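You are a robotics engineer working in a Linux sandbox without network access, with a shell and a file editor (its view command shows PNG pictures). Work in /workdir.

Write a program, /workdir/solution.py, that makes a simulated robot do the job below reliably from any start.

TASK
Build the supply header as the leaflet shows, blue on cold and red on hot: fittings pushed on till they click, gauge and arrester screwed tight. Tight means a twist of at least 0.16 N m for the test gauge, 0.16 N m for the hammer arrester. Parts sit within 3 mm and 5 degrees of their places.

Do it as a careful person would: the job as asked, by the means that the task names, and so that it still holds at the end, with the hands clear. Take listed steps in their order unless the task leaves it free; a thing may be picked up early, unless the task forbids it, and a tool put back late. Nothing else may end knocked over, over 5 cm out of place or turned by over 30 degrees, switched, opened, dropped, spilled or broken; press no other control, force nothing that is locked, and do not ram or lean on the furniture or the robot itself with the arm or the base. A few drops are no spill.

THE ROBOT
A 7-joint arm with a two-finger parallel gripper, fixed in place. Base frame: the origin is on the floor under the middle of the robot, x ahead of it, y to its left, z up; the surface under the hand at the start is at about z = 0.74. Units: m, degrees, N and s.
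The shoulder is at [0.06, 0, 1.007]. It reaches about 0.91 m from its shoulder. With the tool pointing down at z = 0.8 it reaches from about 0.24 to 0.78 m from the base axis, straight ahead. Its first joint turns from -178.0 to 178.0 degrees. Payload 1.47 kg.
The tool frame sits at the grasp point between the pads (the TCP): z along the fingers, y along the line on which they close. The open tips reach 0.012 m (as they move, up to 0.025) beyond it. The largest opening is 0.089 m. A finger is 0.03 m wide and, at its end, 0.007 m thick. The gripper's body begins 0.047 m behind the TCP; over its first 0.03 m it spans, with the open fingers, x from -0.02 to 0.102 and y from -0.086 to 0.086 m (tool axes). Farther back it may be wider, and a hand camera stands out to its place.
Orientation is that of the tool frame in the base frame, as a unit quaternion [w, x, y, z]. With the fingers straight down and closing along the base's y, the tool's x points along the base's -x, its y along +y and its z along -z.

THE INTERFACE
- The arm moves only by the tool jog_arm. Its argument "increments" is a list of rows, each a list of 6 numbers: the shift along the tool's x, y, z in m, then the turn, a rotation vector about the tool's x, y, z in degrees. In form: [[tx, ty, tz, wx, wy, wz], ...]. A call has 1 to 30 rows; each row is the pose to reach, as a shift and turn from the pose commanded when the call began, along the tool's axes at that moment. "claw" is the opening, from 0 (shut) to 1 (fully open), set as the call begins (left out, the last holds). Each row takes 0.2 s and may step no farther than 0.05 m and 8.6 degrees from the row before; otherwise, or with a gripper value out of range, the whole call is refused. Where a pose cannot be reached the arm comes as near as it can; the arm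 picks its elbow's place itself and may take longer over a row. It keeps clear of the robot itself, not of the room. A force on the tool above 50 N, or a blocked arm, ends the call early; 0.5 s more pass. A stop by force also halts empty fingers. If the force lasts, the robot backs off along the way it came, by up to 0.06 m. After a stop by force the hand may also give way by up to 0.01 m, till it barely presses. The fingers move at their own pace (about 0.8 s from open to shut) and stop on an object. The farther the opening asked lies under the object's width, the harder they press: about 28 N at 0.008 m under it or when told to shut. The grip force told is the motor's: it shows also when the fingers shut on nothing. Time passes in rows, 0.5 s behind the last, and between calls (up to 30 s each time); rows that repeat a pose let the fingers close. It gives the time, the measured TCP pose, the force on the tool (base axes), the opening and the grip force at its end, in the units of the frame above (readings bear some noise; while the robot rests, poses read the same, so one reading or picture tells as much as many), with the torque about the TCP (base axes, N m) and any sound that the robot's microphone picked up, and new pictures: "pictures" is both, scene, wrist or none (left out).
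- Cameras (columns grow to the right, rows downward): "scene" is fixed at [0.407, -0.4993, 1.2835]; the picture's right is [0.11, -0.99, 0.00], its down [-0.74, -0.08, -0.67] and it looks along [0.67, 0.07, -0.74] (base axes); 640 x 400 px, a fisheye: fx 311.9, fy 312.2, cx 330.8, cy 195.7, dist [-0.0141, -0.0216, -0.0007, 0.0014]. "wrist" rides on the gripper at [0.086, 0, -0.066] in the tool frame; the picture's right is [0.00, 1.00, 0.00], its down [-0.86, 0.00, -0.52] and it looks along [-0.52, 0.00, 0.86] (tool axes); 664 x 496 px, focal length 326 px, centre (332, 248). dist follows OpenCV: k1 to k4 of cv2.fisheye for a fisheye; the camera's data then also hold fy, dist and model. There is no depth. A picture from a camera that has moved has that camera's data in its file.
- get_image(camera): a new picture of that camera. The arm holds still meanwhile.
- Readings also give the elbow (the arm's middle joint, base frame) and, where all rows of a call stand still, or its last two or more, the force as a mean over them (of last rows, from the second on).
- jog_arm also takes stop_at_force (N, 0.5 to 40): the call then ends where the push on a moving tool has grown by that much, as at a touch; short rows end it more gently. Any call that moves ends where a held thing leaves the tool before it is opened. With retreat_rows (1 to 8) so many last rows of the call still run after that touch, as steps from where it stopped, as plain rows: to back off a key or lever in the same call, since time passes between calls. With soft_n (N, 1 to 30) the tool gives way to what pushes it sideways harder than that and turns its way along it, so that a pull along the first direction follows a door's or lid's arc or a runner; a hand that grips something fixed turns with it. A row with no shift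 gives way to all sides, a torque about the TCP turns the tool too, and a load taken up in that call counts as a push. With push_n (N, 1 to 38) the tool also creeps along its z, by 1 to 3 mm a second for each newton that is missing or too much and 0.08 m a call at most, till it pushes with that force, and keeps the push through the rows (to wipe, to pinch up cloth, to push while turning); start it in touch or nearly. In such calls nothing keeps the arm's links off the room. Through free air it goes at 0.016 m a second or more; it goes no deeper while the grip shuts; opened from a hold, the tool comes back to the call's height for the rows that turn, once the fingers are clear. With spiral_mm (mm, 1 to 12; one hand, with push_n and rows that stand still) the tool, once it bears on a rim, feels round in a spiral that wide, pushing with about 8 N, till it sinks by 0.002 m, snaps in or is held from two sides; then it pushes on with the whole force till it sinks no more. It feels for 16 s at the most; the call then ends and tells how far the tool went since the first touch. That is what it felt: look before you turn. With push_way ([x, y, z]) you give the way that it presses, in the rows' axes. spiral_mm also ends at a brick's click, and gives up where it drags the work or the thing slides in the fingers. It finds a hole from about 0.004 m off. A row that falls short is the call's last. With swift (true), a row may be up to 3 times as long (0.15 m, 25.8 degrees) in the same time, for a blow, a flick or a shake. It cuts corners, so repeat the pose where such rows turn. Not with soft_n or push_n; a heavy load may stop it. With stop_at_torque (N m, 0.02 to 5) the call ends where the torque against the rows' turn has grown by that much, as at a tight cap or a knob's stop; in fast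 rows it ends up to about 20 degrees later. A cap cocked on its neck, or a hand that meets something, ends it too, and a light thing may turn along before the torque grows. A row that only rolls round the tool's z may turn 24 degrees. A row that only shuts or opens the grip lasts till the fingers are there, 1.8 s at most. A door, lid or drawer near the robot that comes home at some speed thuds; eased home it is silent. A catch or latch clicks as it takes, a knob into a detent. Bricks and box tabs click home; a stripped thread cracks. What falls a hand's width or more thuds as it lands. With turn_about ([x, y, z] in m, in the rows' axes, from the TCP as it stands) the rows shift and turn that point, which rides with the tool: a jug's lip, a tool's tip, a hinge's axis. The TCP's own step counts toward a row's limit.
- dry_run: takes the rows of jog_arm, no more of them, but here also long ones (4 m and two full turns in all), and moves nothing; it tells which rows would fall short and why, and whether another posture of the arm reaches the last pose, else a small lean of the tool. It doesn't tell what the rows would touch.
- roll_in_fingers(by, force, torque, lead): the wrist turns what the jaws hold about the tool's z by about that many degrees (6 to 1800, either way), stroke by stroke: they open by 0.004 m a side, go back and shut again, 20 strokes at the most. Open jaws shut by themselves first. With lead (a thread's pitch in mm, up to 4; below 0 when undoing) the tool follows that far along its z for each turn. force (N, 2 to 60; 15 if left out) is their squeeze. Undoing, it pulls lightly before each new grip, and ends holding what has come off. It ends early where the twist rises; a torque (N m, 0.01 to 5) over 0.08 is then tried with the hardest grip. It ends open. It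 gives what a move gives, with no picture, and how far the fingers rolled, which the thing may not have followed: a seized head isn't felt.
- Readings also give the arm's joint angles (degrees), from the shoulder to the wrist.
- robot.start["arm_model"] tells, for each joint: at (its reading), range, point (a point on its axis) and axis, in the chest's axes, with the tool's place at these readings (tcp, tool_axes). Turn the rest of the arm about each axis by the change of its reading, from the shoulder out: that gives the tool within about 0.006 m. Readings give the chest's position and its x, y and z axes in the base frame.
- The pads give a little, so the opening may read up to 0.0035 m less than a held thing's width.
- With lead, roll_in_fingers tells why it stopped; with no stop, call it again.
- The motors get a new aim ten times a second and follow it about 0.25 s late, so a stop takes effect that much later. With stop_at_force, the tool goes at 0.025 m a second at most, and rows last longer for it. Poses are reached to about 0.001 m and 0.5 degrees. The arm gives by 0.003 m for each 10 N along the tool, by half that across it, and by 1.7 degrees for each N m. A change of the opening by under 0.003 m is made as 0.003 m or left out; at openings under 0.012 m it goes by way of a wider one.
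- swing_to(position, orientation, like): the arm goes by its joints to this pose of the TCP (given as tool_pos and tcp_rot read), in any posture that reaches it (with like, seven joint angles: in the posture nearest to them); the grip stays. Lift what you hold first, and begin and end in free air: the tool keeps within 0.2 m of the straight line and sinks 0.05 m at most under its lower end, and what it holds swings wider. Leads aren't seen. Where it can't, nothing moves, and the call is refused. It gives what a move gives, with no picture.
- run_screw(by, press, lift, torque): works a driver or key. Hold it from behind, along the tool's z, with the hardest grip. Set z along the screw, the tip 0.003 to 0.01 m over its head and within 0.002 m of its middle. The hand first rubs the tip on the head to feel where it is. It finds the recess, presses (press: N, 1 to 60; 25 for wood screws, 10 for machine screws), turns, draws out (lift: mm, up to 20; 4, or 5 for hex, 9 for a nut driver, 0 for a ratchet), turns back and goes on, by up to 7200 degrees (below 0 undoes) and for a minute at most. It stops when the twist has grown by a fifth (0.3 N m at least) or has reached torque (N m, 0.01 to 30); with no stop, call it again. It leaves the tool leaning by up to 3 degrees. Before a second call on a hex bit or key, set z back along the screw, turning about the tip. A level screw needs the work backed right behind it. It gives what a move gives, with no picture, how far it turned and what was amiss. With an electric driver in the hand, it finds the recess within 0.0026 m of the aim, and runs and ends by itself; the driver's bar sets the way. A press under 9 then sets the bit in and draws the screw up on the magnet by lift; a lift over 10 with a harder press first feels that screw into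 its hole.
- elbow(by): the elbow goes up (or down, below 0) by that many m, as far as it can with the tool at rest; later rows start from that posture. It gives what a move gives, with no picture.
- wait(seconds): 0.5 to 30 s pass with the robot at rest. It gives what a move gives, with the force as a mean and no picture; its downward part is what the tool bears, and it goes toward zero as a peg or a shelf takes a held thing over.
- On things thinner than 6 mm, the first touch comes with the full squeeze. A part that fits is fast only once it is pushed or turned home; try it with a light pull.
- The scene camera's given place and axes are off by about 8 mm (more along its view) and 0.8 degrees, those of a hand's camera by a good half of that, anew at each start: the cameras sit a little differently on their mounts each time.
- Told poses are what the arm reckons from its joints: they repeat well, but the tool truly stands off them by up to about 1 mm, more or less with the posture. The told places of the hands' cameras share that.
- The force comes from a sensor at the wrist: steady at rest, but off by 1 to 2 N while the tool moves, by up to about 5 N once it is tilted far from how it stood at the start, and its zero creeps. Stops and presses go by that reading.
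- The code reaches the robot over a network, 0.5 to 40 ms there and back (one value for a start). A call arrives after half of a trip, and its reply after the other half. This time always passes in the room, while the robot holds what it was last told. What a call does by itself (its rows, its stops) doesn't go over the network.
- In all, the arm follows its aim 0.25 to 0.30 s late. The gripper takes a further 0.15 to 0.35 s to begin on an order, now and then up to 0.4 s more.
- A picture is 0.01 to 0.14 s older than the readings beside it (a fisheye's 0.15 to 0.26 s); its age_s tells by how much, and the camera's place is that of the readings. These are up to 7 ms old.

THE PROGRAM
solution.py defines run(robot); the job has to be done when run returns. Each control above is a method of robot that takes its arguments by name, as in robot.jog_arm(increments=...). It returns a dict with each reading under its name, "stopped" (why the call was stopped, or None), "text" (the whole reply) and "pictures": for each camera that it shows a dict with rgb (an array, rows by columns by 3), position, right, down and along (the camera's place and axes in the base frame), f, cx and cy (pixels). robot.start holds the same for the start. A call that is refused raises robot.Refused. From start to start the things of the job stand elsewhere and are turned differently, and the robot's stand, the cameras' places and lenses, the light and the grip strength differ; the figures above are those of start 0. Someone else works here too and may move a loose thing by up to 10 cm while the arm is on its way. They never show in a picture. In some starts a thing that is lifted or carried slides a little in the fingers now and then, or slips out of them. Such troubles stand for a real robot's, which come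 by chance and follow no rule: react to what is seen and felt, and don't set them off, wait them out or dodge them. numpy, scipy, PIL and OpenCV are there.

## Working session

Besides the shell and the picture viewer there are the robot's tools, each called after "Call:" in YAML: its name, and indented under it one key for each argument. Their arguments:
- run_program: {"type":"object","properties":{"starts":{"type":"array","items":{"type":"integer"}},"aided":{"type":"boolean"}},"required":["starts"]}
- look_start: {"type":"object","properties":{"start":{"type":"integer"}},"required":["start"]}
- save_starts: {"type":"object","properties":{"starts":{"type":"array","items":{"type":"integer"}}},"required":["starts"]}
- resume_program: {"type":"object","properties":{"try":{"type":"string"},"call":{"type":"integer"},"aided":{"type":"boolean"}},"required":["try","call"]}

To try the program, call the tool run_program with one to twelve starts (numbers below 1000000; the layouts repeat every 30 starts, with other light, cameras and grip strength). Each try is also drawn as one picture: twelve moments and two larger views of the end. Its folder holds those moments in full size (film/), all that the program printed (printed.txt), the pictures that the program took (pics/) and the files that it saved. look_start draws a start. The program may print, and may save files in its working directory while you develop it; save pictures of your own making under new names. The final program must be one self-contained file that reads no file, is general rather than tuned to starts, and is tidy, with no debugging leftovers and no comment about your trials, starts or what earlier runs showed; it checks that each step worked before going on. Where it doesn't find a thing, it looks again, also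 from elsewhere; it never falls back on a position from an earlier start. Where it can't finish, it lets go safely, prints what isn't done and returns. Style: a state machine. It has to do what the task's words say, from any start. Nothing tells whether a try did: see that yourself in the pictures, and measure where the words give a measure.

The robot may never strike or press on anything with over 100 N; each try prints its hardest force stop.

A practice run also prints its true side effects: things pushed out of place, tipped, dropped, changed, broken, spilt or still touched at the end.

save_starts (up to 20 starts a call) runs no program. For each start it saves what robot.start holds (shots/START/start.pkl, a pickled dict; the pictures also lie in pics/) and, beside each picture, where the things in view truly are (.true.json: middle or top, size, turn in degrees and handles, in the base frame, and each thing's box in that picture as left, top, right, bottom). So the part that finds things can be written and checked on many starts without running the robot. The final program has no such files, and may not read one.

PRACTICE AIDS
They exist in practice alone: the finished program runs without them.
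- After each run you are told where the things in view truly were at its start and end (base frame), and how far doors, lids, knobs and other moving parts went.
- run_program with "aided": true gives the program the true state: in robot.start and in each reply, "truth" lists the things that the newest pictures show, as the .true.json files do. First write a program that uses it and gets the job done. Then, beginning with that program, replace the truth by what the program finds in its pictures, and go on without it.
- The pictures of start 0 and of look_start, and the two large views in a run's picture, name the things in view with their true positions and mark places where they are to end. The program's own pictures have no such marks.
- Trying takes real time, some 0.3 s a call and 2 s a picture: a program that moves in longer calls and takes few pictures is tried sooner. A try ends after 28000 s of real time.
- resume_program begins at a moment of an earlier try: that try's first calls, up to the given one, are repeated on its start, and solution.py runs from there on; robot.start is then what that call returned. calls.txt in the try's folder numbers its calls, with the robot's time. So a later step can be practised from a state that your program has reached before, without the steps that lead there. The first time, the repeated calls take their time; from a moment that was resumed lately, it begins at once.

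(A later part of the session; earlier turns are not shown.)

Call:
run_program:
  starts: [0,2,4,5,7,8,10,11,12,19,26,28]
  aided: true

```text
start 0: the program ran to its end; ended at 2098 s after 1312 calls; force stops 0; side effects: none; picture: runs/019_start0/film.png
truly, at the start (base frame, m): blue shut-off valve middle [0.736, -0.012, 0.751], turned 30.0 degrees; blue pipe tail middle [0.7, 0.24, 0.785], turned -90.0 degrees; brass end cap middle [0.42, 0.005, 0.754], turned -61.0 degrees; blue shut-off valve middle [0.677, 0.35, 0.751], turned -73.0 degrees; blue pipe tail middle [0.7, 0.19, 0.785], turned -90.0 degrees; brass end cap middle [0.499, 0.188, 0.754], turned -77.0 degrees; brass end cap middle [0.538, 0.355, 0.754], turned 24.0 degrees; test gauge middle [0.722, -0.093, 0.764], turned -108.0 degrees; red shut-off valve middle [0.744, -0.211, 0.751], turned -104.0 degrees; red pipe tail middle [0.7, -0.46, 0.785], turned -90.0 degrees; brass end cap middle [0.413, -0.105, 0.754], turned -75.0 degrees; red shut-off valve middle [0.594, -0.412, 0.751], turned 21.0 degrees; red pipe tail middle [0.7, -0.41, 0.785], turned -90.0 degrees; brass end cap middle [0.648, -0.524, 0.754], turned 95.0 degrees; brass end cap middle [0.747, -0.294, 0.754], turned 60.0 degrees; hammer arrester middle [0.411, -0.504, 0.754], turned 40.0 degrees
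truly, at the end (base frame, m): blue shut-off valve middle [0.405, -0.344, 0.771], turned -135.0 degrees; blue pipe tail middle [0.7, 0.24, 0.785], turned -90.0 degrees; brass end cap middle [0.65, -0.145, 0.816], turned -77.0 degrees; blue shut-off valve middle [0.421, 0.379, 0.761], turned 105.0 degrees; blue pipe tail middle [0.7, 0.19, 0.785], turned -90.0 degrees; brass end cap middle [0.499, 0.188, 0.754], turned -77.0 degrees; brass end cap middle [0.538, 0.355, 0.754], turned 24.0 degrees; test gauge middle [0.65, -0.23, 0.826], turned -106.0 degrees; red shut-off valve middle [0.744, -0.211, 0.751], turned -106.0 degrees; red pipe tail middle [0.7, -0.46, 0.785], turned -90.0 degrees; brass end cap middle [0.57, -0.075, 0.816], turned -100.0 degrees; red shut-off valve middle [0.594, -0.412, 0.751], turned 21.0 degrees; red pipe tail middle [0.7, -0.41, 0.785], turned -90.0 degrees; brass end cap middle [0.648, -0.524, 0.754], turned 95.0 degrees; brass end cap middle [0.711, -0.241, 0.758], turned 41.0 degrees; hammer arrester middle [0.57, 0.01, 0.853], turned -130.0 degrees
found 16 parts
the part has left the fingers
the blue valve may not be fast
the blue valve may not be fast
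the blue valve may not be fast
the blue valve may not be fast
the blue valve may not be fast
the blue valve may not be fast
the blue valve may not be fast
the blue valve may not be fast
the blue valve may not be fast
the blue valve may not be fast
the blue valve may not be fast
the blue valve may not be fast
the blue valve may not be fast
the blue valve may not be fast
the part has left the fingers
the part has left the fingers
the blue valve may not be fast
the blue valve may not be fast
the blue valve may not be fast
not mounted: blue valve, blue valve, red valve, red valve, blue tail, blue tail, red tail, red tail, end cap, end cap, end cap, end cap

start 2: the program ran to its end; ended at 2018 s after 1226 calls; force stops 0; side effects: none; picture: runs/019_start2/film.png
truly, at the start (base frame, m): blue shut-off valve middle [0.772, 0.162, 0.751], turned -114.0 degrees; blue pipe tail middle [0.7, 0.34, 0.785], turned -90.0 degrees; brass end cap middle [0.753, 0.076, 0.754], turned -155.0 degrees; blue shut-off valve middle [0.776, 0.405, 0.751], turned -115.0 degrees; blue pipe tail middle [0.7, 0.29, 0.785], turned -90.0 degrees; brass end cap middle [0.531, 0.377, 0.754], turned 1.0 degrees; brass end cap middle [0.647, 0.199, 0.754], turned 108.0 degrees; test gauge middle [0.536, 0.457, 0.764], turned 12.0 degrees; red shut-off valve middle [0.622, -0.327, 0.751], turned 144.0 degrees; red pipe tail middle [0.7, -0.36, 0.785], turned -90.0 degrees; brass end cap middle [0.404, 0.015, 0.754], turned -147.0 degrees; red shut-off valve middle [0.542, -0.225, 0.751], turned 113.0 degrees; red pipe tail middle [0.7, -0.31, 0.785], turned -90.0 degrees; brass end cap middle [0.619, -0.245, 0.754], turned 137.0 degrees; brass end cap middle [0.753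, -0.089, 0.754], turned -176.0 degrees
truly, at the end (base frame, m): blue shut-off valve middle [0.444, 0.266, 0.771], turned -59.0 degrees; blue pipe tail middle [0.7, 0.34, 0.785], turned -90.0 degrees; brass end cap middle [0.753, 0.076, 0.754], turned -155.0 degrees; blue shut-off valve middle [0.776, 0.405, 0.751], turned -115.0 degrees; blue pipe tail middle [0.7, 0.29, 0.785], turned -90.0 degrees; brass end cap middle [0.531, 0.377, 0.754], turned 1.0 degrees; brass end cap middle [0.647, 0.199, 0.754], turned 108.0 degrees; test gauge middle [0.65, -0.13, 0.826], turned -42.0 degrees; red shut-off valve middle [0.622, -0.327, 0.751], turned 144.0 degrees; red pipe tail middle [0.7, -0.36, 0.785], turned -90.0 degrees; brass end cap middle [0.57, 0.025, 0.816], turned -100.0 degrees; red shut-off valve middle [0.542, -0.225, 0.751], turned 113.0 degrees; red pipe tail middle [0.7, -0.31, 0.785], turned -90.0 degrees; brass end cap middle [0.619, -0.245, 0.754], turned 137.0 degrees; brass end cap middle [0.65, -0.045, 0.816], turned -113.0 degrees; hammer arrester middle [0.57, 0.11, 0.853], turned 7.0 degrees
found 16 parts
the blue valve may not be fast
the blue valve may not be fast
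the blue valve may not be fast
the blue valve may not be fast
the blue valve may not be fast
the blue valve may not be fast
the blue valve may not be fast
the blue valve may not be fast
the part has left the fingers
the blue valve may not be fast
the blue valve may not be fast
the blue valve may not be fast
the blue valve may not be fast
the blue valve may not be fast
the part has left the fingers
the blue valve may not be fast
the blue valve may not be fast
the blue valve may not be fast
not mounted: blue valve, blue valve, red valve, red valve, blue tail, blue tail, red tail, red tail, end cap, end cap, end cap, end cap

start 4: the program ran to its end; ended at 1147 s after 574 calls; force stops 0; side effects: none; picture: runs/019_start4/film.png
truly, at the start (base frame, m): blue shut-off valve middle [0.567, 0.385, 0.751], turned -116.0 degrees; blue pipe tail middle [0.75, 0.54, 0.785], turned -90.0 degrees; brass end cap middle [0.814, 0.304, 0.754], turned 173.0 degrees; blue shut-off valve middle [0.46, 0.467, 0.751], turned -153.0 degrees; blue pipe tail middle [0.75, 0.49, 0.785], turned -90.0 degrees; brass end cap middle [0.559, 0.219, 0.754], turned -179.0 degrees; brass end cap middle [0.611, 0.493, 0.754], turned -39.0 degrees; test gauge middle [0.676, 0.476, 0.764], turned -108.0 degrees; red shut-off valve middle [0.764, 0.011, 0.751], turned 116.0 degrees; red pipe tail middle [0.75, -0.16, 0.785], turned -90.0 degrees; brass end cap middle [0.681, -0.243, 0.754], turned 124.0 degrees; red shut-off valve middle [0.529, 0.02, 0.751], turned 101.0 degrees; red pipe tail middle [0.75, -0.11, 0.785], turned -90.0 degrees; brass end cap middle [0.611, -0.016, 0.754], turned -60.0 degrees; brass end cap middle [0.619, -0.112, 0.754], turned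 101.0 degrees; hammer arrester middle [0.839, 0.235, 0.754], turned 106.0 degrees
truly, at the end (base frame, m): blue shut-off valve middle [0.693, 0.305, 0.833], turned -91.0 degrees; blue pipe tail middle [0.75, 0.54, 0.785], turned -90.0 degrees; brass end cap middle [0.62, 0.225, 0.816], turned 126.0 degrees; blue shut-off valve middle [0.46, 0.467, 0.751], turned -153.0 degrees; blue pipe tail middle [0.75, 0.49, 0.785], turned -90.0 degrees; brass end cap middle [0.7, 0.155, 0.816], turned -160.0 degrees; brass end cap middle [0.611, 0.493, 0.754], turned -39.0 degrees; test gauge middle [0.7, 0.07, 0.826], turned 72.0 degrees; red shut-off valve middle [0.524, -0.204, 0.751], turned 65.0 degrees; red pipe tail middle [0.75, -0.16, 0.785], turned -90.0 degrees; brass end cap middle [0.681, -0.243, 0.754], turned 124.0 degrees; red shut-off valve middle [0.529, 0.02, 0.751], turned 101.0 degrees; red pipe tail middle [0.75, -0.11, 0.785], turned -90.0 degrees; brass end cap middle [0.611, -0.016, 0.754], turned -60.0 degrees; brass end cap middle [0.619, -0.112, 0.754], turned 101.0 degrees; hammer arrester middle [0.62, 0.31, 0.853], turned -124.0 degrees
found 16 parts
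there is no free way
there is no free way
there is no free way
there is no free way
there is no free way
there is no free way
there is no free way
there is no free way
there is no free way
there is no free way
there is no free way
there is no free way
there is no free way
there is no free way
there is no free way
there is no free way
there is no free way
there is no free way
there is no free way
there is no free way
there is no free way
there is no free way
there is no free way
there is no free way
there is no free way
there is no free way
not mounted: blue valve, blue valve, red valve, red valve, blue tail, blue tail, red tail, red tail, end cap, end cap, end cap, end cap

start 5: the program ran to its end; ended at 2417 s after 1501 calls; force stops 0; side effects: none; picture: runs/019_start5/film.png
truly, at the start (base frame, m): blue shut-off valve middle [0.53, 0.426, 0.751], turned 88.0 degrees; blue pipe tail middle [0.7, 0.49, 0.785], turned -90.0 degrees; brass end cap middle [0.848, 0.353, 0.754], turned 32.0 degrees; blue shut-off valve middle [0.559, 0.353, 0.751], turned -74.0 degrees; blue pipe tail middle [0.7, 0.44, 0.785], turned -90.0 degrees; brass end cap middle [0.469, 0.187, 0.754], turned -180.0 degrees; brass end cap middle [0.58, 0.538, 0.754], turned 93.0 degrees; test gauge middle [0.471, 0.552, 0.764], turned 96.0 degrees; red shut-off valve middle [0.721, 0.17, 0.751], turned 163.0 degrees; red pipe tail middle [0.7, -0.21, 0.785], turned -90.0 degrees; brass end cap middle [0.541, -0.051, 0.754], turned 9.0 degrees; red shut-off valve middle [0.862, -0.183, 0.751], turned 102.0 degrees; red pipe tail middle [0.7, -0.16, 0.785], turned -90.0 degrees; brass end cap middle [0.703, -0.333, 0.754], turned 152.0 degrees; brass end cap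 middle [0.543, -0.127, 0.754], turned 135.0 degrees; hammer arrester middle [0.44, 0.096, 0.754], turned 84.0 degrees
truly, at the end (base frame, m): blue shut-off valve middle [0.53, 0.426, 0.751], turned 88.0 degrees; blue pipe tail middle [0.7, 0.49, 0.785], turned -90.0 degrees; brass end cap middle [0.858, 0.403, 0.754], turned 33.0 degrees; blue shut-off valve middle [0.385, 0.356, 0.771], turned -51.0 degrees; blue pipe tail middle [0.7, 0.44, 0.785], turned -90.0 degrees; brass end cap middle [0.57, 0.175, 0.816], turned 158.0 degrees; brass end cap middle [0.58, 0.538, 0.754], turned 93.0 degrees; test gauge middle [0.65, 0.02, 0.826], turned 53.0 degrees; red shut-off valve middle [0.721, 0.17, 0.751], turned 163.0 degrees; red pipe tail middle [0.7, -0.21, 0.785], turned -90.0 degrees; brass end cap middle [0.65, 0.105, 0.816], turned 117.0 degrees; red shut-off valve middle [0.862, -0.183, 0.751], turned 102.0 degrees; red pipe tail middle [0.7, -0.16, 0.785], turned -90.0 degrees; brass end cap middle [0.703, -0.333, 0.754], turned 152.0 degrees; brass end cap middle [0.543, -0.127, 0.754], turned 135.0 degrees; hammer arrester middle [0.57, 0.26, 0.853], turned 5.0 degrees
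found 16 parts
the jaws didn't close squarely on the end cap
stopped in row 12: the force on the tool changed by as much as was asked; the commanded pose now lies on the row's line, as far along as the tool got
stopped in row 12: the force on the tool changed by as much as was asked; the commanded pose now lies on the row's line, as far along as the tool got
the blue valve may not be fast
the blue valve may not be fast
the blue valve may not be fast
the blue valve may not be fast
the blue valve may not be fast
the blue valve may not be fast
the blue valve may not be fast
the blue valve may not be fast
the blue valve may not be fast
the blue valve may not be fast
the blue valve may not be fast
the blue valve may not be fast
the blue valve may not be fast
the blue valve may not be fast
the blue valve may not be fast
the blue valve may not be fast
the blue valve may not be fast
the blue valve may not be fast
the blue valve may not be fast
the blue valve may not be fast
the blue valve may not be fast
the blue valve may not be fast
not mounted: blue valve, blue valve, red valve, red valve, blue tail, blue tail, red tail, red tail, end cap, end cap, end cap, end cap

start 7: the program ran to its end; ended at 2347 s after 1505 calls; force stops 0; side effects: none; picture: runs/019_start7/film.png
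truly, at the start (base frame, m): blue shut-off valve middle [0.719, 0.028, 0.752], turned 175.0 degrees; blue pipe tail middle [0.7, 0.34, 0.785], turned -90.0 degrees; brass end cap middle [0.461, -0.009, 0.754], turned -129.0 degrees; blue shut-off valve middle [0.831, 0.356, 0.751], turned 143.0 degrees; blue pipe tail middle [0.7, 0.29, 0.785], turned -90.0 degrees; brass end cap middle [0.617, 0.231, 0.754], turned -44.0 degrees; brass end cap middle [0.561, 0.304, 0.754], turned 15.0 degrees; test gauge middle [0.509, 0.067, 0.764], turned 42.0 degrees; red shut-off valve middle [0.502, -0.301, 0.751], turned -21.0 degrees; red pipe tail middle [0.7, -0.36, 0.785], turned -90.0 degrees; brass end cap middle [0.744, -0.064, 0.754], turned -169.0 degrees; red shut-off valve middle [0.607, -0.399, 0.751], turned 77.0 degrees; red pipe tail middle [0.7, -0.31, 0.785], turned -90.0 degrees; brass end cap middle [0.812, -0.209, 0.754], turned 34.0 degrees; brass end cap middle [0.617, -0.249, 0.754], turned 43.0 degrees; hammer arrester middle [0.563, -0.278, 0.754], turned -2.0 degrees
truly, at the end (base frame, m): blue shut-off valve middle [0.425, 0.324, 0.771], turned -43.0 degrees; blue pipe tail middle [0.7, 0.34, 0.785], turned -90.0 degrees; brass end cap middle [0.57, 0.025, 0.816], turned -33.0 degrees; blue shut-off valve middle [0.831, 0.356, 0.751], turned 143.0 degrees; blue pipe tail middle [0.7, 0.29, 0.785], turned -90.0 degrees; brass end cap middle [0.617, 0.231, 0.754], turned -44.0 degrees; brass end cap middle [0.561, 0.304, 0.754], turned 15.0 degrees; test gauge middle [0.65, -0.13, 0.826], turned 54.0 degrees; red shut-off valve middle [0.502, -0.301, 0.751], turned -21.0 degrees; red pipe tail middle [0.7, -0.36, 0.785], turned -90.0 degrees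; brass end cap middle [0.65, -0.045, 0.816], turned -128.0 degrees; red shut-off valve middle [0.607, -0.399, 0.751], turned 77.0 degrees; red pipe tail middle [0.7, -0.31, 0.785], turned -90.0 degrees; brass end cap middle [0.812, -0.209, 0.754], turned 34.0 degrees; brass end cap middle [0.617, -0.249, 0.754], turned 43.0 degrees; hammer arrester middle [0.57, 0.11, 0.853], turned -145.0 degrees
found 16 parts
the test gauge is not as it was
the blue valve may not be fast
the blue valve may not be fast
the blue valve may not be fast
the blue valve may not be fast
the blue valve may not be fast
the blue valve may not be fast
the blue valve may not be fast
the blue valve may not be fast
the blue valve may not be fast
the blue valve may not be fast
the blue valve may not be fast
the blue valve may not be fast
the blue valve may not be fast
the blue valve may not be fast
the blue valve may not be fast
the blue valve may not be fast
the blue valve may not be fast
the blue valve may not be fast
the blue valve may not be fast
the blue valve may not be fast
the blue valve may not be fast
the blue valve may not be fast
not mounted: blue valve, blue valve, red valve, red valve, blue tail, blue tail, red tail, red tail, end cap, end cap, end cap, end cap

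start 8: the program ran to its end; ended at 2352 s after 1486 calls; force stops 0; side effects: none; picture: runs/019_start8/film.png
truly, at the start (base frame, m): blue shut-off valve middle [0.485, 0.153, 0.751], turned 144.0 degrees; blue pipe tail middle [0.7, 0.44, 0.785], turned -90.0 degrees; brass end cap middle [0.641, 0.294, 0.754], turned -105.0 degrees; blue shut-off valve middle [0.78, 0.33, 0.751], turned -38.0 degrees; blue pipe tail middle [0.7, 0.39, 0.785], turned -90.0 degrees; brass end cap middle [0.569, 0.357, 0.754], turned -81.0 degrees; brass end cap middle [0.649, 0.544, 0.754], turned 158.0 degrees; test gauge middle [0.473, 0.285, 0.764], turned -53.0 degrees; red shut-off valve middle [0.762, 0.146, 0.751], turned -71.0 degrees; red pipe tail middle [0.7, -0.26, 0.785], turned -90.0 degrees; brass end cap middle [0.79, -0.162, 0.754], turned 46.0 degrees; red shut-off valve middle [0.596, -0.146, 0.751], turned 143.0 degrees; red pipe tail middle [0.7, -0.21, 0.785], turned -90.0 degrees; brass end cap middle [0.428, -0.053, 0.754], turned 37.0 degrees; brass end cap middle [0.716, -0.372, 0.754], turned -5.0 degrees; hammer arrester middle [0.803, -0.269, 0.754], turned -3.0 degrees
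truly, at the end (base frame, m): blue shut-off valve middle [0.425, 0.346, 0.771], turned -52.0 degrees; blue pipe tail middle [0.7, 0.44, 0.785], turned -90.0 degrees; brass end cap middle [0.65, 0.055, 0.816], turned 157.0 degrees; blue shut-off valve middle [0.78, 0.33, 0.751], turned -38.0 degrees; blue pipe tail middle [0.7, 0.39, 0.785], turned -90.0 degrees; brass end cap middle [0.569, 0.357, 0.754], turned -81.0 degrees; brass end cap middle [0.649, 0.544, 0.754], turned 158.0 degrees; test gauge middle [0.65, -0.03, 0.826], turned -94.0 degrees; red shut-off valve middle [0.762, 0.146, 0.751], turned -71.0 degrees; red pipe tail middle [0.7, -0.26, 0.785], turned -90.0 degrees; brass end cap middle [0.79, -0.162, 0.754], turned 46.0 degrees; red shut-off valve middle [0.596, -0.146, 0.751], turned 143.0 degrees; red pipe tail middle [0.7, -0.21, 0.785], turned -90.0 degrees; brass end cap middle [0.57, 0.125, 0.816], turned 97.0 degrees; brass end cap middle [0.716, -0.372, 0.754], turned -5.0 degrees; hammer arrester middle [0.57, 0.21, 0.853], turned -157.0 degrees
found 16 parts
the blue valve may not be fast
the blue valve may not be fast
the blue valve may not be fast
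the blue valve may not be fast
the blue valve may not be fast
the blue valve may not be fast
the blue valve may not be fast
the blue valve may not be fast
the blue valve may not be fast
the blue valve may not be fast
the blue valve may not be fast
the blue valve may not be fast
the blue valve may not be fast
the blue valve may not be fast
the blue valve may not be fast
the blue valve may not be fast
the blue valve may not be fast
the blue valve may not be fast
the blue valve may not be fast
the blue valve may not be fast
the blue valve may not be fast
the blue valve may not be fast
not mounted: blue valve, blue valve, red valve, red valve, blue tail, blue tail, red tail, red tail, end cap, end cap, end cap, end cap

start 10: the program ran to its end; ended at 1768 s after 1065 calls; force stops 0; side effects: none; picture: runs/019_start10/film.png
truly, at the start (base frame, m): blue shut-off valve middle [0.693, 0.29, 0.751], turned 92.0 degrees; blue pipe tail middle [0.7, 0.44, 0.785], turned -90.0 degrees; brass end cap middle [0.465, 0.232, 0.754], turned 69.0 degrees; blue shut-off valve middle [0.567, 0.313, 0.751], turned -11.0 degrees; blue pipe tail middle [0.7, 0.39, 0.785], turned -90.0 degrees; brass end cap middle [0.741, 0.214, 0.754], turned -56.0 degrees; brass end cap middle [0.773, 0.343, 0.754], turned -66.0 degrees; test gauge middle [0.741, 0.142, 0.764], turned -20.0 degrees; red shut-off valve middle [0.457, 0.117, 0.751], turned -138.0 degrees; red pipe tail middle [0.7, -0.26, 0.785], turned -90.0 degrees; brass end cap middle [0.48, -0.167, 0.754], turned -151.0 degrees; red shut-off valve middle [0.521, -0.091, 0.771], turned 133.0 degrees; red pipe tail middle [0.7, -0.21, 0.785], turned -90.0 degrees; brass end cap middle [0.882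, -0.209, 0.754], turned -129.0 degrees; brass end cap middle [0.56, -0.195, 0.754], turned -73.0 degrees; hammer arrester middle [0.735, -0.091, 0.754], turned 123.0 degrees
truly, at the end (base frame, m): blue shut-off valve middle [0.32, 0.357, 0.76], turned -33.0 degrees; blue pipe tail middle [0.7, 0.44, 0.785], turned -90.0 degrees; brass end cap middle [0.57, 0.125, 0.816], turned 84.0 degrees; blue shut-off valve middle [0.665, -0.397, 0.751], turned -77.0 degrees; blue pipe tail middle [0.7, 0.39, 0.785], turned -90.0 degrees; brass end cap middle [0.65, 0.055, 0.816], turned -68.0 degrees; brass end cap middle [0.773, 0.343, 0.754], turned -66.0 degrees; test gauge middle [0.65, -0.03, 0.826], turned -29.0 degrees; red shut-off valve middle [0.457, 0.117, 0.751], turned -138.0 degrees; red pipe tail middle [0.7, -0.26, 0.785], turned -90.0 degrees; brass end cap middle [0.48, -0.167, 0.754], turned -151.0 degrees; red shut-off valve middle [0.521, -0.091, 0.771], turned 133.0 degrees; red pipe tail middle [0.7, -0.21, 0.785], turned -90.0 degrees; brass end cap middle [0.882, -0.209, 0.754], turned -129.0 degrees; brass end cap middle [0.56, -0.195, 0.754], turned -73.0 degrees; hammer arrester middle [0.57, 0.21, 0.853], turned -50.0 degrees
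found 16 parts
the jaws didn't close squarely on the end cap
the blue valve may not be fast
the part has left the fingers
the blue valve is not as it was
the part has left the fingers
stopped in row 4: the held thing left the tool; the commanded pose is now the measured one
the blue valve may not be fast
the blue valve may not be fast
the blue valve may not be fast
the blue valve may not be fast
the part has left the fingers
the blue valve has gone
the part has left the fingers
the part has left the fingers
not mounted: blue valve, blue valve, red valve, red valve, blue tail, blue tail, red tail, red tail, end cap, end cap, end cap, end cap

start 11: the program ran to its end; ended at 2421 s after 1601 calls; force stops 0; side effects: none; picture: runs/019_start11/film.png
truly, at the start (base frame, m): blue shut-off valve middle [0.708, 0.027, 0.751], turned -157.0 degrees; blue pipe tail middle [0.806, -0.184, 0.785], turned -135.0 degrees; brass end cap middle [0.399, -0.262, 0.754], turned 136.0 degrees; blue shut-off valve middle [0.578, -0.034, 0.751], turned 163.0 degrees; blue pipe tail middle [0.771, -0.219, 0.785], turned -135.0 degrees; brass end cap middle [0.852, -0.322, 0.754], turned 108.0 degrees; brass end cap middle [0.863, -0.157, 0.754], turned 112.0 degrees; test gauge middle [0.492, -0.209, 0.764], turned -162.0 degrees; red shut-off valve middle [0.21, -0.54, 0.751], turned 104.0 degrees; red pipe tail middle [0.311, -0.679, 0.785], turned -135.0 degrees; brass end cap middle [0.252, -0.748, 0.754], turned -89.0 degrees; red shut-off valve middle [0.522, -0.481, 0.771], turned -61.0 degrees; red pipe tail middle [0.347, -0.643, 0.785], turned -135.0 degrees; brass end cap middle [0.335, -0.479, 0.754], turned -146.0 degrees; brass end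 cap middle [0.319, -0.541, 0.754], turned -6.0 degrees; hammer arrester middle [0.331, -0.294, 0.754], turned -178.0 degrees
truly, at the end (base frame, m): blue shut-off valve middle [0.708, 0.027, 0.751], turned -157.0 degrees; blue pipe tail middle [0.806, -0.184, 0.785], turned -135.0 degrees; brass end cap middle [0.492, -0.314, 0.816], turned 134.0 degrees; blue shut-off valve middle [0.545, -0.056, 0.771], turned -95.0 degrees; blue pipe tail middle [0.771, -0.219, 0.785], turned -135.0 degrees; brass end cap middle [0.58, 0.113, 0.754], turned 128.0 degrees; test gauge middle [0.439, -0.481, 0.826], turned 52.0 degrees; red shut-off valve middle [0.21, -0.54, 0.751], turned 104.0 degrees; red pipe tail middle [0.311, -0.679, 0.785], turned -135.0 degrees; brass end cap middle [0.252, -0.748, 0.754], turned -89.0 degrees; red shut-off valve middle [0.522, -0.481, 0.771], turned -61.0 degrees; red pipe tail middle [0.347, -0.643, 0.785], turned -135.0 degrees; brass end cap middle [0.499, -0.421, 0.816], turned -67.0 degrees; brass end cap middle [0.319, -0.541, 0.754], turned -6.0 degrees; hammer arrester middle [0.552, -0.254, 0.853], turned -159.0 degrees
found 16 parts
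the blue valve may not be fast
the blue valve may not be fast
the blue valve may not be fast
the blue valve may not be fast
the blue valve may not be fast
the blue valve may not be fast
the blue valve may not be fast
the blue valve may not be fast
the blue valve may not be fast
the blue valve may not be fast
the blue valve may not be fast
the blue valve may not be fast
the blue valve may not be fast
the blue valve may not be fast
the blue valve may not be fast
the blue valve may not be fast
the blue valve may not be fast
the blue valve may not be fast
the blue valve may not be fast
the blue valve may not be fast
the blue valve may not be fast
the blue valve may not be fast
the blue valve may not be fast
not mounted: blue valve, blue valve, red valve, red valve, blue tail, blue tail, red tail, red tail, end cap, end cap, end cap, end cap

start 12: the program ran to its end; ended at 2406 s after 1534 calls; force stops 0; side effects: none; picture: runs/019_start12/film.png
truly, at the start (base frame, m): blue shut-off valve middle [0.435, 0.183, 0.751], turned 121.0 degrees; blue pipe tail middle [0.7, 0.54, 0.785], turned -90.0 degrees; brass end cap middle [0.567, 0.681, 0.754], turned -152.0 degrees; blue shut-off valve middle [0.376, 0.397, 0.751], turned 128.0 degrees; blue pipe tail middle [0.7, 0.49, 0.785], turned -90.0 degrees; brass end cap middle [0.625, 0.506, 0.754], turned 2.0 degrees; brass end cap middle [0.766, 0.373, 0.754], turned 174.0 degrees; test gauge middle [0.457, 0.528, 0.764], turned -6.0 degrees; red shut-off valve middle [0.522, -0.197, 0.751], turned 146.0 degrees; red pipe tail middle [0.7, -0.16, 0.785], turned -90.0 degrees; brass end cap middle [0.711, 0.283, 0.754], turned 68.0 degrees; red shut-off valve middle [0.82, -0.078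, 0.751], turned -54.0 degrees; red pipe tail middle [0.7, -0.11, 0.785], turned -90.0 degrees; brass end cap middle [0.586, -0.011, 0.754], turned 65.0 degrees; brass end cap middle [0.767, 0.035, 0.754], turned -77.0 degrees; hammer arrester middle [0.432, -0.051, 0.754], turned -130.0 degrees
truly, at the end (base frame, m): blue shut-off valve middle [0.384, 0.245, 0.771], turned -55.0 degrees; blue pipe tail middle [0.7, 0.54, 0.785], turned -90.0 degrees; brass end cap middle [0.567, 0.681, 0.754], turned -152.0 degrees; blue shut-off valve middle [0.376, 0.397, 0.751], turned 128.0 degrees; blue pipe tail middle [0.7, 0.49, 0.785], turned -90.0 degrees; brass end cap middle [0.625, 0.506, 0.754], turned 2.0 degrees; brass end cap middle [0.766, 0.373, 0.754], turned 174.0 degrees; test gauge middle [0.65, 0.07, 0.826], turned -52.0 degrees; red shut-off valve middle [0.522, -0.197, 0.751], turned 146.0 degrees; red pipe tail middle [0.7, -0.16, 0.785], turned -90.0 degrees; brass end cap middle [0.57, 0.225, 0.816], turned 112.0 degrees; red shut-off valve middle [0.82, -0.078, 0.751], turned -54.0 degrees; red pipe tail middle [0.7, -0.11, 0.785], turned -90.0 degrees; brass end cap middle [0.586, -0.011, 0.754], turned 65.0 degrees; brass end cap middle [0.65, 0.155, 0.816], turned -78.0 degrees; hammer arrester middle [0.57, 0.31, 0.853], turned -105.0 degrees
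found 16 parts
the blue valve may not be fast
the blue valve may not be fast
the blue valve may not be fast
the blue valve may not be fast
the blue valve may not be fast
the blue valve may not be fast
the blue valve may not be fast
the blue valve may not be fast
the blue valve may not be fast
the blue valve may not be fast
the blue valve may not be fast
the blue valve may not be fast
the blue valve may not be fast
the blue valve may not be fast
the blue valve may not be fast
the blue valve may not be fast
the blue valve may not be fast
the blue valve may not be fast
the blue valve may not be fast
the blue valve may not be fast
the blue valve may not be fast
the blue valve may not be fast
not mounted: blue valve, blue valve, red valve, red valve, blue tail, blue tail, red tail, red tail, end cap, end cap, end cap, end cap

start 19: the program ran to its end; ended at 2415 s after 1495 calls; force stops 0; side effects: none; picture: runs/019_start19/film.png
truly, at the start (base frame, m): blue shut-off valve middle [0.5, 0.246, 0.751], turned -12.0 degrees; blue pipe tail middle [0.7, 0.54, 0.785], turned -90.0 degrees; brass end cap middle [0.486, 0.576, 0.754], turned 130.0 degrees; blue shut-off valve middle [0.765, 0.312, 0.751], turned 154.0 degrees; blue pipe tail middle [0.7, 0.49, 0.785], turned -90.0 degrees; brass end cap middle [0.525, 0.395, 0.754], turned 86.0 degrees; brass end cap middle [0.508, 0.341, 0.754], turned -170.0 degrees; test gauge middle [0.723, 0.23, 0.764], turned 79.0 degrees; red shut-off valve middle [0.552, -0.033, 0.751], turned -175.0 degrees; red pipe tail middle [0.7, -0.16, 0.785], turned -90.0 degrees; brass end cap middle [0.502, 0.13, 0.754], turned -36.0 degrees; red shut-off valve middle [0.543, -0.155, 0.751], turned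 13.0 degrees; red pipe tail middle [0.7, -0.11, 0.785], turned -90.0 degrees; brass end cap middle [0.606, -0.222, 0.754], turned -156.0 degrees; brass end cap middle [0.439, 0.137, 0.754], turned 31.0 degrees; hammer arrester middle [0.868, -0.107, 0.754], turned 136.0 degrees
truly, at the end (base frame, m): blue shut-off valve middle [0.5, 0.246, 0.751], turned -12.0 degrees; blue pipe tail middle [0.7, 0.54, 0.785], turned -90.0 degrees; brass end cap middle [0.486, 0.576, 0.754], turned 130.0 degrees; blue shut-off valve middle [0.385, 0.365, 0.771], turned -43.0 degrees; blue pipe tail middle [0.7, 0.49, 0.785], turned -90.0 degrees; brass end cap middle [0.525, 0.395, 0.754], turned 86.0 degrees; brass end cap middle [0.57, 0.225, 0.816], turned 0.0 degrees; test gauge middle [0.65, 0.07, 0.826], turned 68.0 degrees; red shut-off valve middle [0.552, -0.033, 0.751], turned -175.0 degrees; red pipe tail middle [0.7, -0.16, 0.785], turned -90.0 degrees; brass end cap middle [0.65, 0.155, 0.816], turned -20.0 degrees; red shut-off valve middle [0.543, -0.155, 0.751], turned 13.0 degrees; red pipe tail middle [0.7, -0.11, 0.785], turned -90.0 degrees; brass end cap middle [0.606, -0.222, 0.754], turned -156.0 degrees; brass end cap middle [0.439, 0.137, 0.754], turned 31.0 degrees; hammer arrester middle [0.57, 0.31, 0.853], turned -8.0 degrees
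found 16 parts
the blue valve may not be fast
the blue valve may not be fast
the blue valve may not be fast
the blue valve may not be fast
the blue valve may not be fast
the blue valve may not be fast
the blue valve may not be fast
the blue valve may not be fast
the blue valve may not be fast
the blue valve may not be fast
the blue valve may not be fast
the blue valve may not be fast
the blue valve may not be fast
the blue valve may not be fast
the blue valve may not be fast
the blue valve may not be fast
the blue valve may not be fast
the blue valve may not be fast
the blue valve may not be fast
the blue valve may not be fast
the blue valve may not be fast
the blue valve may not be fast
not mounted: blue valve, blue valve, red valve, red valve, blue tail, blue tail, red tail, red tail, end cap, end cap, end cap, end cap

start 26: the program ran to its end; ended at 1663 s after 1037 calls; force stops 0; side effects: none; picture: runs/019_start26/film.png
truly, at the start (base frame, m): blue shut-off valve middle [0.85, 0.329, 0.751], turned -108.0 degrees; blue pipe tail middle [0.7, 0.34, 0.785], turned -90.0 degrees; brass end cap middle [0.773, 0.173, 0.754], turned 108.0 degrees; blue shut-off valve middle [0.472, 0.075, 0.751], turned -135.0 degrees; blue pipe tail middle [0.7, 0.29, 0.785], turned -90.0 degrees; brass end cap middle [0.487, 0.22, 0.754], turned 80.0 degrees; brass end cap middle [0.511, 0.438, 0.754], turned 142.0 degrees; test gauge middle [0.736, 0.088, 0.764], turned 43.0 degrees; red shut-off valve middle [0.598, -0.283, 0.751], turned 71.0 degrees; red pipe tail middle [0.7, -0.36, 0.785], turned -90.0 degrees; brass end cap middle [0.745, -0.154, 0.754], turned 14.0 degrees; red shut-off valve middle [0.504, -0.258, 0.751], turned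 -143.0 degrees; red pipe tail middle [0.7, -0.31, 0.785], turned -90.0 degrees; brass end cap middle [0.39, -0.252, 0.754], turned -15.0 degrees; brass end cap middle [0.539, -0.432, 0.754], turned 141.0 degrees; hammer arrester middle [0.471, -0.079, 0.754], turned 177.0 degrees
truly, at the end (base frame, m): blue shut-off valve middle [0.85, 0.329, 0.751], turned -108.0 degrees; blue pipe tail middle [0.7, 0.34, 0.785], turned -90.0 degrees; brass end cap middle [0.773, 0.173, 0.754], turned 108.0 degrees; blue shut-off valve middle [0.464, 0.245, 0.76], turned 160.0 degrees; blue pipe tail middle [0.7, 0.29, 0.785], turned -90.0 degrees; brass end cap middle [0.57, 0.025, 0.816], turned 99.0 degrees; brass end cap middle [0.511, 0.438, 0.754], turned 142.0 degrees; test gauge middle [0.65, -0.13, 0.826], turned 58.0 degrees; red shut-off valve middle [0.598, -0.283, 0.751], turned 71.0 degrees; red pipe tail middle [0.7, -0.36, 0.785], turned -90.0 degrees; brass end cap middle [0.65, -0.045, 0.816], turned 22.0 degrees; red shut-off valve middle [0.504, -0.258, 0.751], turned -143.0 degrees; red pipe tail middle [0.7, -0.31, 0.785], turned -90.0 degrees; brass end cap middle [0.39, -0.252, 0.754], turned -15.0 degrees; brass end cap middle [0.539, -0.432, 0.754], turned 141.0 degrees; hammer arrester middle [0.57, 0.11, 0.853], turned -11.0 degrees
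found 16 parts
the blue valve may not be fast
the blue valve may not be fast
the blue valve may not be fast
the blue valve may not be fast
the blue valve may not be fast
the blue valve may not be fast
the blue valve may not be fast
the blue valve may not be fast
the blue valve may not be fast
the blue valve may not be fast
the blue valve may not be fast
the blue valve may not be fast
the part has left the fingers
the jaws didn't close squarely on the blue valve
stopped in row 12: the force on the tool changed by as much as was asked; the commanded pose now lies on the row's line, as far along as the tool got
the jaws didn't close squarely on the blue valve
the jaws didn't close squarely on the blue valve
the jaws didn't close squarely on the blue valve
not mounted: blue valve, blue valve, red valve, red valve, blue tail, blue tail, red tail, red tail, end cap, end cap, end cap, end cap

start 28: the program ran to its end; ended at 2118 s after 1316 calls; force stops 0; side effects: none; picture: runs/019_start28/film.png
truly, at the start (base frame, m): blue shut-off valve middle [0.735, 0.26, 0.751], turned -78.0 degrees; blue pipe tail middle [0.7, 0.54, 0.785], turned -90.0 degrees; brass end cap middle [0.762, 0.464, 0.754], turned 32.0 degrees; blue shut-off valve middle [0.443, 0.47, 0.751], turned 15.0 degrees; blue pipe tail middle [0.7, 0.49, 0.785], turned -90.0 degrees; brass end cap middle [0.738, 0.348, 0.754], turned 81.0 degrees; brass end cap middle [0.44, 0.336, 0.754], turned 176.0 degrees; test gauge middle [0.593, 0.557, 0.764], turned -120.0 degrees; red shut-off valve middle [0.741, 0.059, 0.751], turned -89.0 degrees; red pipe tail middle [0.7, -0.16, 0.785], turned -90.0 degrees; brass end cap middle [0.389, -0.032, 0.754], turned 54.0 degrees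; red shut-off valve middle [0.445, 0.02, 0.751], turned 170.0 degrees; red pipe tail middle [0.7, -0.11, 0.785], turned -90.0 degrees; brass end cap middle [0.496, 0.119, 0.754], turned 1.0 degrees; brass end cap middle [0.703, -0.259, 0.754], turned -5.0 degrees; hammer arrester middle [0.765, -0.04, 0.754], turned -10.0 degrees
truly, at the end (base frame, m): blue shut-off valve middle [0.539, -0.096, 0.751], turned 69.0 degrees; blue pipe tail middle [0.7, 0.54, 0.785], turned -90.0 degrees; brass end cap middle [0.33, 0.41, 0.754], turned 141.0 degrees; blue shut-off valve middle [0.405, 0.305, 0.771], turned -46.0 degrees; brass end cap middle [0.738, 0.348, 0.754], turned 81.0 degrees; brass end cap middle [0.57, 0.225, 0.816], turned -179.0 degrees; test gauge middle [0.65, 0.07, 0.826], turned -160.0 degrees; red shut-off valve middle [0.741, 0.059, 0.751], turned -89.0 degrees; red pipe tail middle [0.7, -0.16, 0.785], turned -90.0 degrees; brass end cap middle [0.389, -0.032, 0.754], turned 54.0 degrees; red shut-off valve middle [0.445, 0.02, 0.751], turned 170.0 degrees; red pipe tail middle [0.7, -0.11, 0.785], turned -90.0 degrees; brass end cap middle [0.65, 0.155, 0.816], turned 24.0 degrees; brass end cap middle [0.703, -0.259, 0.754], turned -5.0 degrees; hammer arrester middle [0.57, 0.31, 0.853], turned -121.0 degrees
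need at least one array to concatenate
found 16 parts
the part has left the fingers
the part has left the fingers
there is no free way
the blue valve may not be fast
the blue valve may not be fast
the blue valve may not be fast
the blue valve may not be fast
the blue valve may not be fast
the blue valve may not be fast
the blue valve may not be fast
the blue valve may not be fast
the blue valve may not be fast
the blue valve may not be fast
the part has left the fingers
the blue valve may not be fast
the blue valve may not be fast
the blue valve may not be fast
the part has left the fingers
the blue valve may not be fast
the blue valve may not be fast
the blue valve may not be fast
not mounted: blue valve, blue valve, red valve, red valve, blue tail, blue tail, red tail, red tail, end cap, end cap, end cap, end cap
```

```bash
cd /workdir; cat tmp/t4b.txt | cut -c1-170; for n in 5 10; do echo == $n; grep -v "fits" runs/019_start$n/trace.txt | cut -c1-200 | head -$([ $n = 5 ] && echo 22 || echo 62); done; head -14 runs/019_start28/trace.txt | cut -c1-200
```

```text
15 True True [-0.5 -0.7 -0.1] [ 90. 300.  -0.] [  90. -301.   -0.] [-18.  -2.] 0 [0.5 1.7 3.3 7.2] [2.3 1.5] [0.55 0.89] []
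16 True True [ 1.5 -0.3 -0.1] [ 93. 300.  -0.] [  92. -301.   -0.] [0.3 1.6 2.9 7.9] [3.4 2. ] [0.71 0.57] []
17 True True [0.1 0.4 0. ] [  90. -299.    0.] [ 91. 300.  -0.] [-17.   1.] 0 [0.3 1.7 2.9 7.9] [2.8 1.5] [0.61 1.02] []
18 True True [-0.5  0.6  0.1] [  90. -300. -180.] [ 89. 301.  -0.] [0.4 1.8 2.9 7.2] [2.7 2.5] [0.64 0.86] []
19 True True [-0.6 -0.5 -0. ] [ 90. 299.  -0.] [  90. -301.   -0.] [0.3 1.6 2.9 7.5] [2.7 1. ] [0.7  0.62] []
20 True True [-0.4  0.4  0.1] [  90. -300. -180.] [ 89. 300.  -0.] [0.4 2.  2.9 6.9] [2.3 2. ] [0.67 0.9 ] []
21 True True [0.1 0.3 0. ] [ 91. 301.  -0.] [  91. -300.   -0.] [0.3 1.6 3.4 9. ] [2.7 2. ] [0.7  1.11] []
22 True True [1.9 0.1 0. ] [  93. -301.    0.] [ 92. 301.  -0.] [0.3 1.8 2.9 7.2] [3.6 1. ] [0.58 0.9 ] []
23 True True [0.3 0.7 0.1] [ 90. 301.  -0.] [  91. -300.    0.] [0.3 1.8 2.9 6.8] [2.3 1.5] [0.63 1.19] []
24 True True [ 0.1 -1.2 -0.1] [ 91. 299.  -0.] [  90. -301.  180.] [0.3 1.6 3.3 7.9] [3.6 2. ] [0.59 1.15] []
25 True True [-0.3 -0.2 -0. ] [ 90. 300.  -0.] [  90. -301.    0.] [0.4 1.9 3.1 6.9] [2.2 1. ] [0.59 0.82] []
26 True True [1.2 0.4 0. ] [  92. -300.    0.] [ 92. 301.  -0.] [0.3 1.8 3.  7.5] [4.  2.5] [0.55 0.85] []
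27 True True [0.2 1.4 0.1] [  91. -298.    0.] [ 90. 302.  -0.] [-17.   1.] 1 [ 0.4  1.9  3.  13.4] [2.8 1.5] [0.62 1.2 ] []
28 True True [ 0.6 -0.5 -0. ] [ 91. 300.  -0.] [  91. -301.   -0.] [ 1.   6.7 13.6 36. ] [2.7 1. ] [0.6  0.61] []
29 True True [ 0.4 -0.1 -0. ] [  90. -300.    0.] [ 91. 301.  -0.] [ 1.4  6.8  8.5 41. ] [2.4 1. ] [0.66 1.43] []
== 5
[41] ## found 16 parts
[47] see end cap 0.91 [-1.2, -0.7, -1.2, 0.0, 0.0, 0.0] shift 12.0mm
[52] grip 0.0mm 26.0mm 45.20 [-0.2, -0.5, 0.3]
[52] ## the jaws didn't close squarely on the end cap
[62] around 0 [('end cap', array([0.86 , 0.404, 0.754]), 0)]
[68] see hammer arrester 0.69 [1.1, 0.9, -0.7, 0.0, -0.0, 0.0] shift 12.0mm
[70] ## stopped in row 12: the force on the tool changed by as much as was asked; the commanded pose now lies on the row's line, as far along as the tool got
[80] around 0 []
[85] see hammer arrester 0.66 [-0.1, -0.2, 0.0, 0.0, -0.0, 0.0] shift 12.0mm
[87] ## stopped in row 12: the force on the tool changed by as much as was asked; the commanded pose now lies on the row's line, as far along as the tool got
[97] around 0 []
[102] see hammer arrester 0.66 [-0.1, -0.1, 0.1, 0.0, -0.0, 0.0] shift 12.0mm
[107] grip 28.6mm 29.0mm 29.94 [0.3, 0.2, 0.7]
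[117] down [0.2, 0.3, 0.0] [-0.3, -0.3, 0.5]
[126] see hammer arrester 0.69 [1.2, 0.9, 0.0, 0.0, -0.0, 0.0] mount 12.0mm
[131] grip 28.6mm 29.0mm 0.41 [0.1, -0.1, -0.1]
[141] touch 7.2mm [0.1, 0.1, -0.8]
[142] roll 1050.00 None
[143] roll 373.00 the twist at the wrist rose to the torque asked for
[151] top -0.2mm 0.0mm [-0.1, 0.0, 0.4]
[152] ## 1: the hammer arrester is on
[157] see test gauge 0.46 [0.4, -0.9, 0.0, 0.0, 0.0, 0.0] mount 12.0mm
== 10
[41] ## found 16 parts
[48] see hammer arrester 0.81 [0.4, 0.3, 0.0, 0.0, 0.0, -0.0] shift 12.0mm
[53] grip 28.4mm 29.0mm 0.11 [-0.2, -0.1, 0.8]
[63] down [0.1, 0.0, -0.3] [0.3, -0.2, 1.0]
[70] see hammer arrester 0.72 [0.1, 2.5, -0.1, 0.0, 0.0, 0.0] shift 12.0mm
[75] grip 28.4mm 29.0mm 30.01 [0.2, 0.3, -0.2]
[85] down [-0.2, -0.7, 0.3] [0.5, 0.3, -0.1]
[93] see hammer arrester 0.78 [0.1, -1.2, 0.0, 0.0, 0.0, -0.0] mount 12.0mm
[98] grip 28.4mm 29.0mm 0.36 [-0.4, -0.2, 0.2]
[108] touch 7.4mm [0.8, 0.3, -0.4]
[109] roll 1050.00 None
[110] roll 363.00 the twist at the wrist rose to the torque asked for
[118] top -0.9mm 0.0mm [-0.3, 0.0, 1.0]
[119] ## 1: the hammer arrester is on
[124] anew 0.13
[124] see test gauge 0.11 [-1.3, 1.3, 0.0, 0.0, -0.0, 0.0] mount 12.0mm
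[129] grip 49.7mm 50.0mm 0.23 [0.4, 0.1, 0.1]
[139] touch 6.7mm [0.7, -0.3, 0.2]
[140] roll 1090.00 None
[141] roll 309.00 the twist at the wrist rose to the torque asked for
[149] top -1.1mm 0.0mm [0.0, -0.1, 0.9]
[150] ## 2: the test gauge is on
[155] see end cap 0.98 [-1.4, 0.4, -0.4, 0.0, 0.0, -0.0] mount 12.0mm
[160] grip 0.0mm 26.0mm 15.21 [0.4, -0.3, -0.2]
[160] ## the jaws didn't close squarely on the end cap
[170] around 0 [('end cap', array([0.743, 0.127, 0.754]), 0)]
[175] see end cap 0.94 [0.1, -0.9, 0.0, 0.0, -0.0, 0.0] mount 12.0mm
[180] grip 24.0mm 26.0mm 0.32 [-0.1, -0.4, 0.2]
[190] touch 0.7mm [0.1, -0.1, 0.0]
[198] top 0.7mm 0.0mm [0.1, -0.2, 0.6]
[199] push [-2.4, -0.6, 17.1] 0
[200] push [-0.8, -0.6, 26.1] 1
[201] ## 3: the end cap is on
[208] see end cap 0.93 [1.0, 2.1, 0.0, 0.0, 0.0, -0.0] mount 12.0mm
[213] grip 25.7mm 26.0mm 0.70 [0.1, -0.1, 0.1]
[224] touch 1.2mm [0.0, 0.0, 0.5]
[232] top 0.8mm 0.0mm [0.3, -0.1, 0.3]
[233] push [-1.8, -0.5, 17.2] 0
[234] push [-2.0, -0.7, 27.0] 1
[235] ## 4: the end cap is on
[241] see blue valve 0.71 [0.6, -0.7, 0.0, -0.0, 0.0, 0.7] shift 12.0mm
[246] grip 62.1mm 62.0mm 3.82 [0.5, 0.0, 0.3]
[256] down [0.8, 0.1, -0.4] [0.1, -0.5, 0.3]
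[263] see blue valve 0.84 [0.2, 0.2, -0.1, 0.4, 0.0, 0.6] shift 12.0mm
[268] grip 40.8mm 40.0mm 30.22 [0.1, -0.5, 0.0]
[279] down [-0.0, -0.7, -0.2] [-0.1, -0.3, 0.3]
[290] see blue valve 0.77 [0.4, -0.2, 0.0, 0.0, -0.0, 1.0] mount 12.0mm
[295] grip 25.9mm 26.0mm 0.23 [-0.2, -0.1, 0.5]
[307] touch 14.9mm [0.8, 0.0, -1.2]
[308] ease 0.9mm [-0.7, -0.7, 6.7]
[315] yaw 0.98 0.69 [0.1, -0.4, 0.0, 0.0, 0.0, 1.0]
[316] push [0.0, -0.3, 0.1] 0
[317] push [-0.2, -0.2, 0.4] 0
[318] push [-0.3, -0.1, -0.1] 0
[320] ## the blue valve may not be fast
[329] grip 25.9mm 26.0mm 0.26 [0.0, -0.2, 0.3]
[330] pull [-0.3, -0.4, -0.6] 0.30
[340] down [0.3, 0.3, -0.3] [-0.4, -0.2, 0.5]
[348] see blue valve 0.77 [0.2, -0.2, 0.0, 0.0, -0.0, 0.3] mount 12.0mm
[353] grip 25.9mm 26.0mm 0.36 [-0.2, -0.1, 0.1]
[355] ## the part has left the fingers
[365] around 1 [('end cap', array([0.316, 0.346, 0.754]), 0)]
[5] Traceback (most recent call last):
  File "solution.py", line 1672, in run
    state = state()
  File "solution.py", line 1397, in survey
    if not scene.calibrate([self.picture(taken) for taken in row[1:-1] + ring]):
           ~~~~~~~~~~~~~~~^^^^^^^^^^^^^^^^^^^^^^^^^^^^^^^^^^^^^^^^^^^^^^^^^^^^^
  File "solution.py", line 757, in calibrate
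    numbers, (match,) = fit_outlines(pictures, arrange, spread, TABLE, (14, 8, 4, 2, 2))
                        ~~~~~~~~~~~~^^^^^^^^^^^^^^^^^^^^^^^^^^^^^^^^^^^^^^^^^^^^^^^^^^^^
  File "solution.py", line 513, in fit_outlines
    miss = misses(numbers)
  File "solution.py", line 501, in misses
    return np.concatenate([
           ~~~~~~~~~~~~~~^^
```

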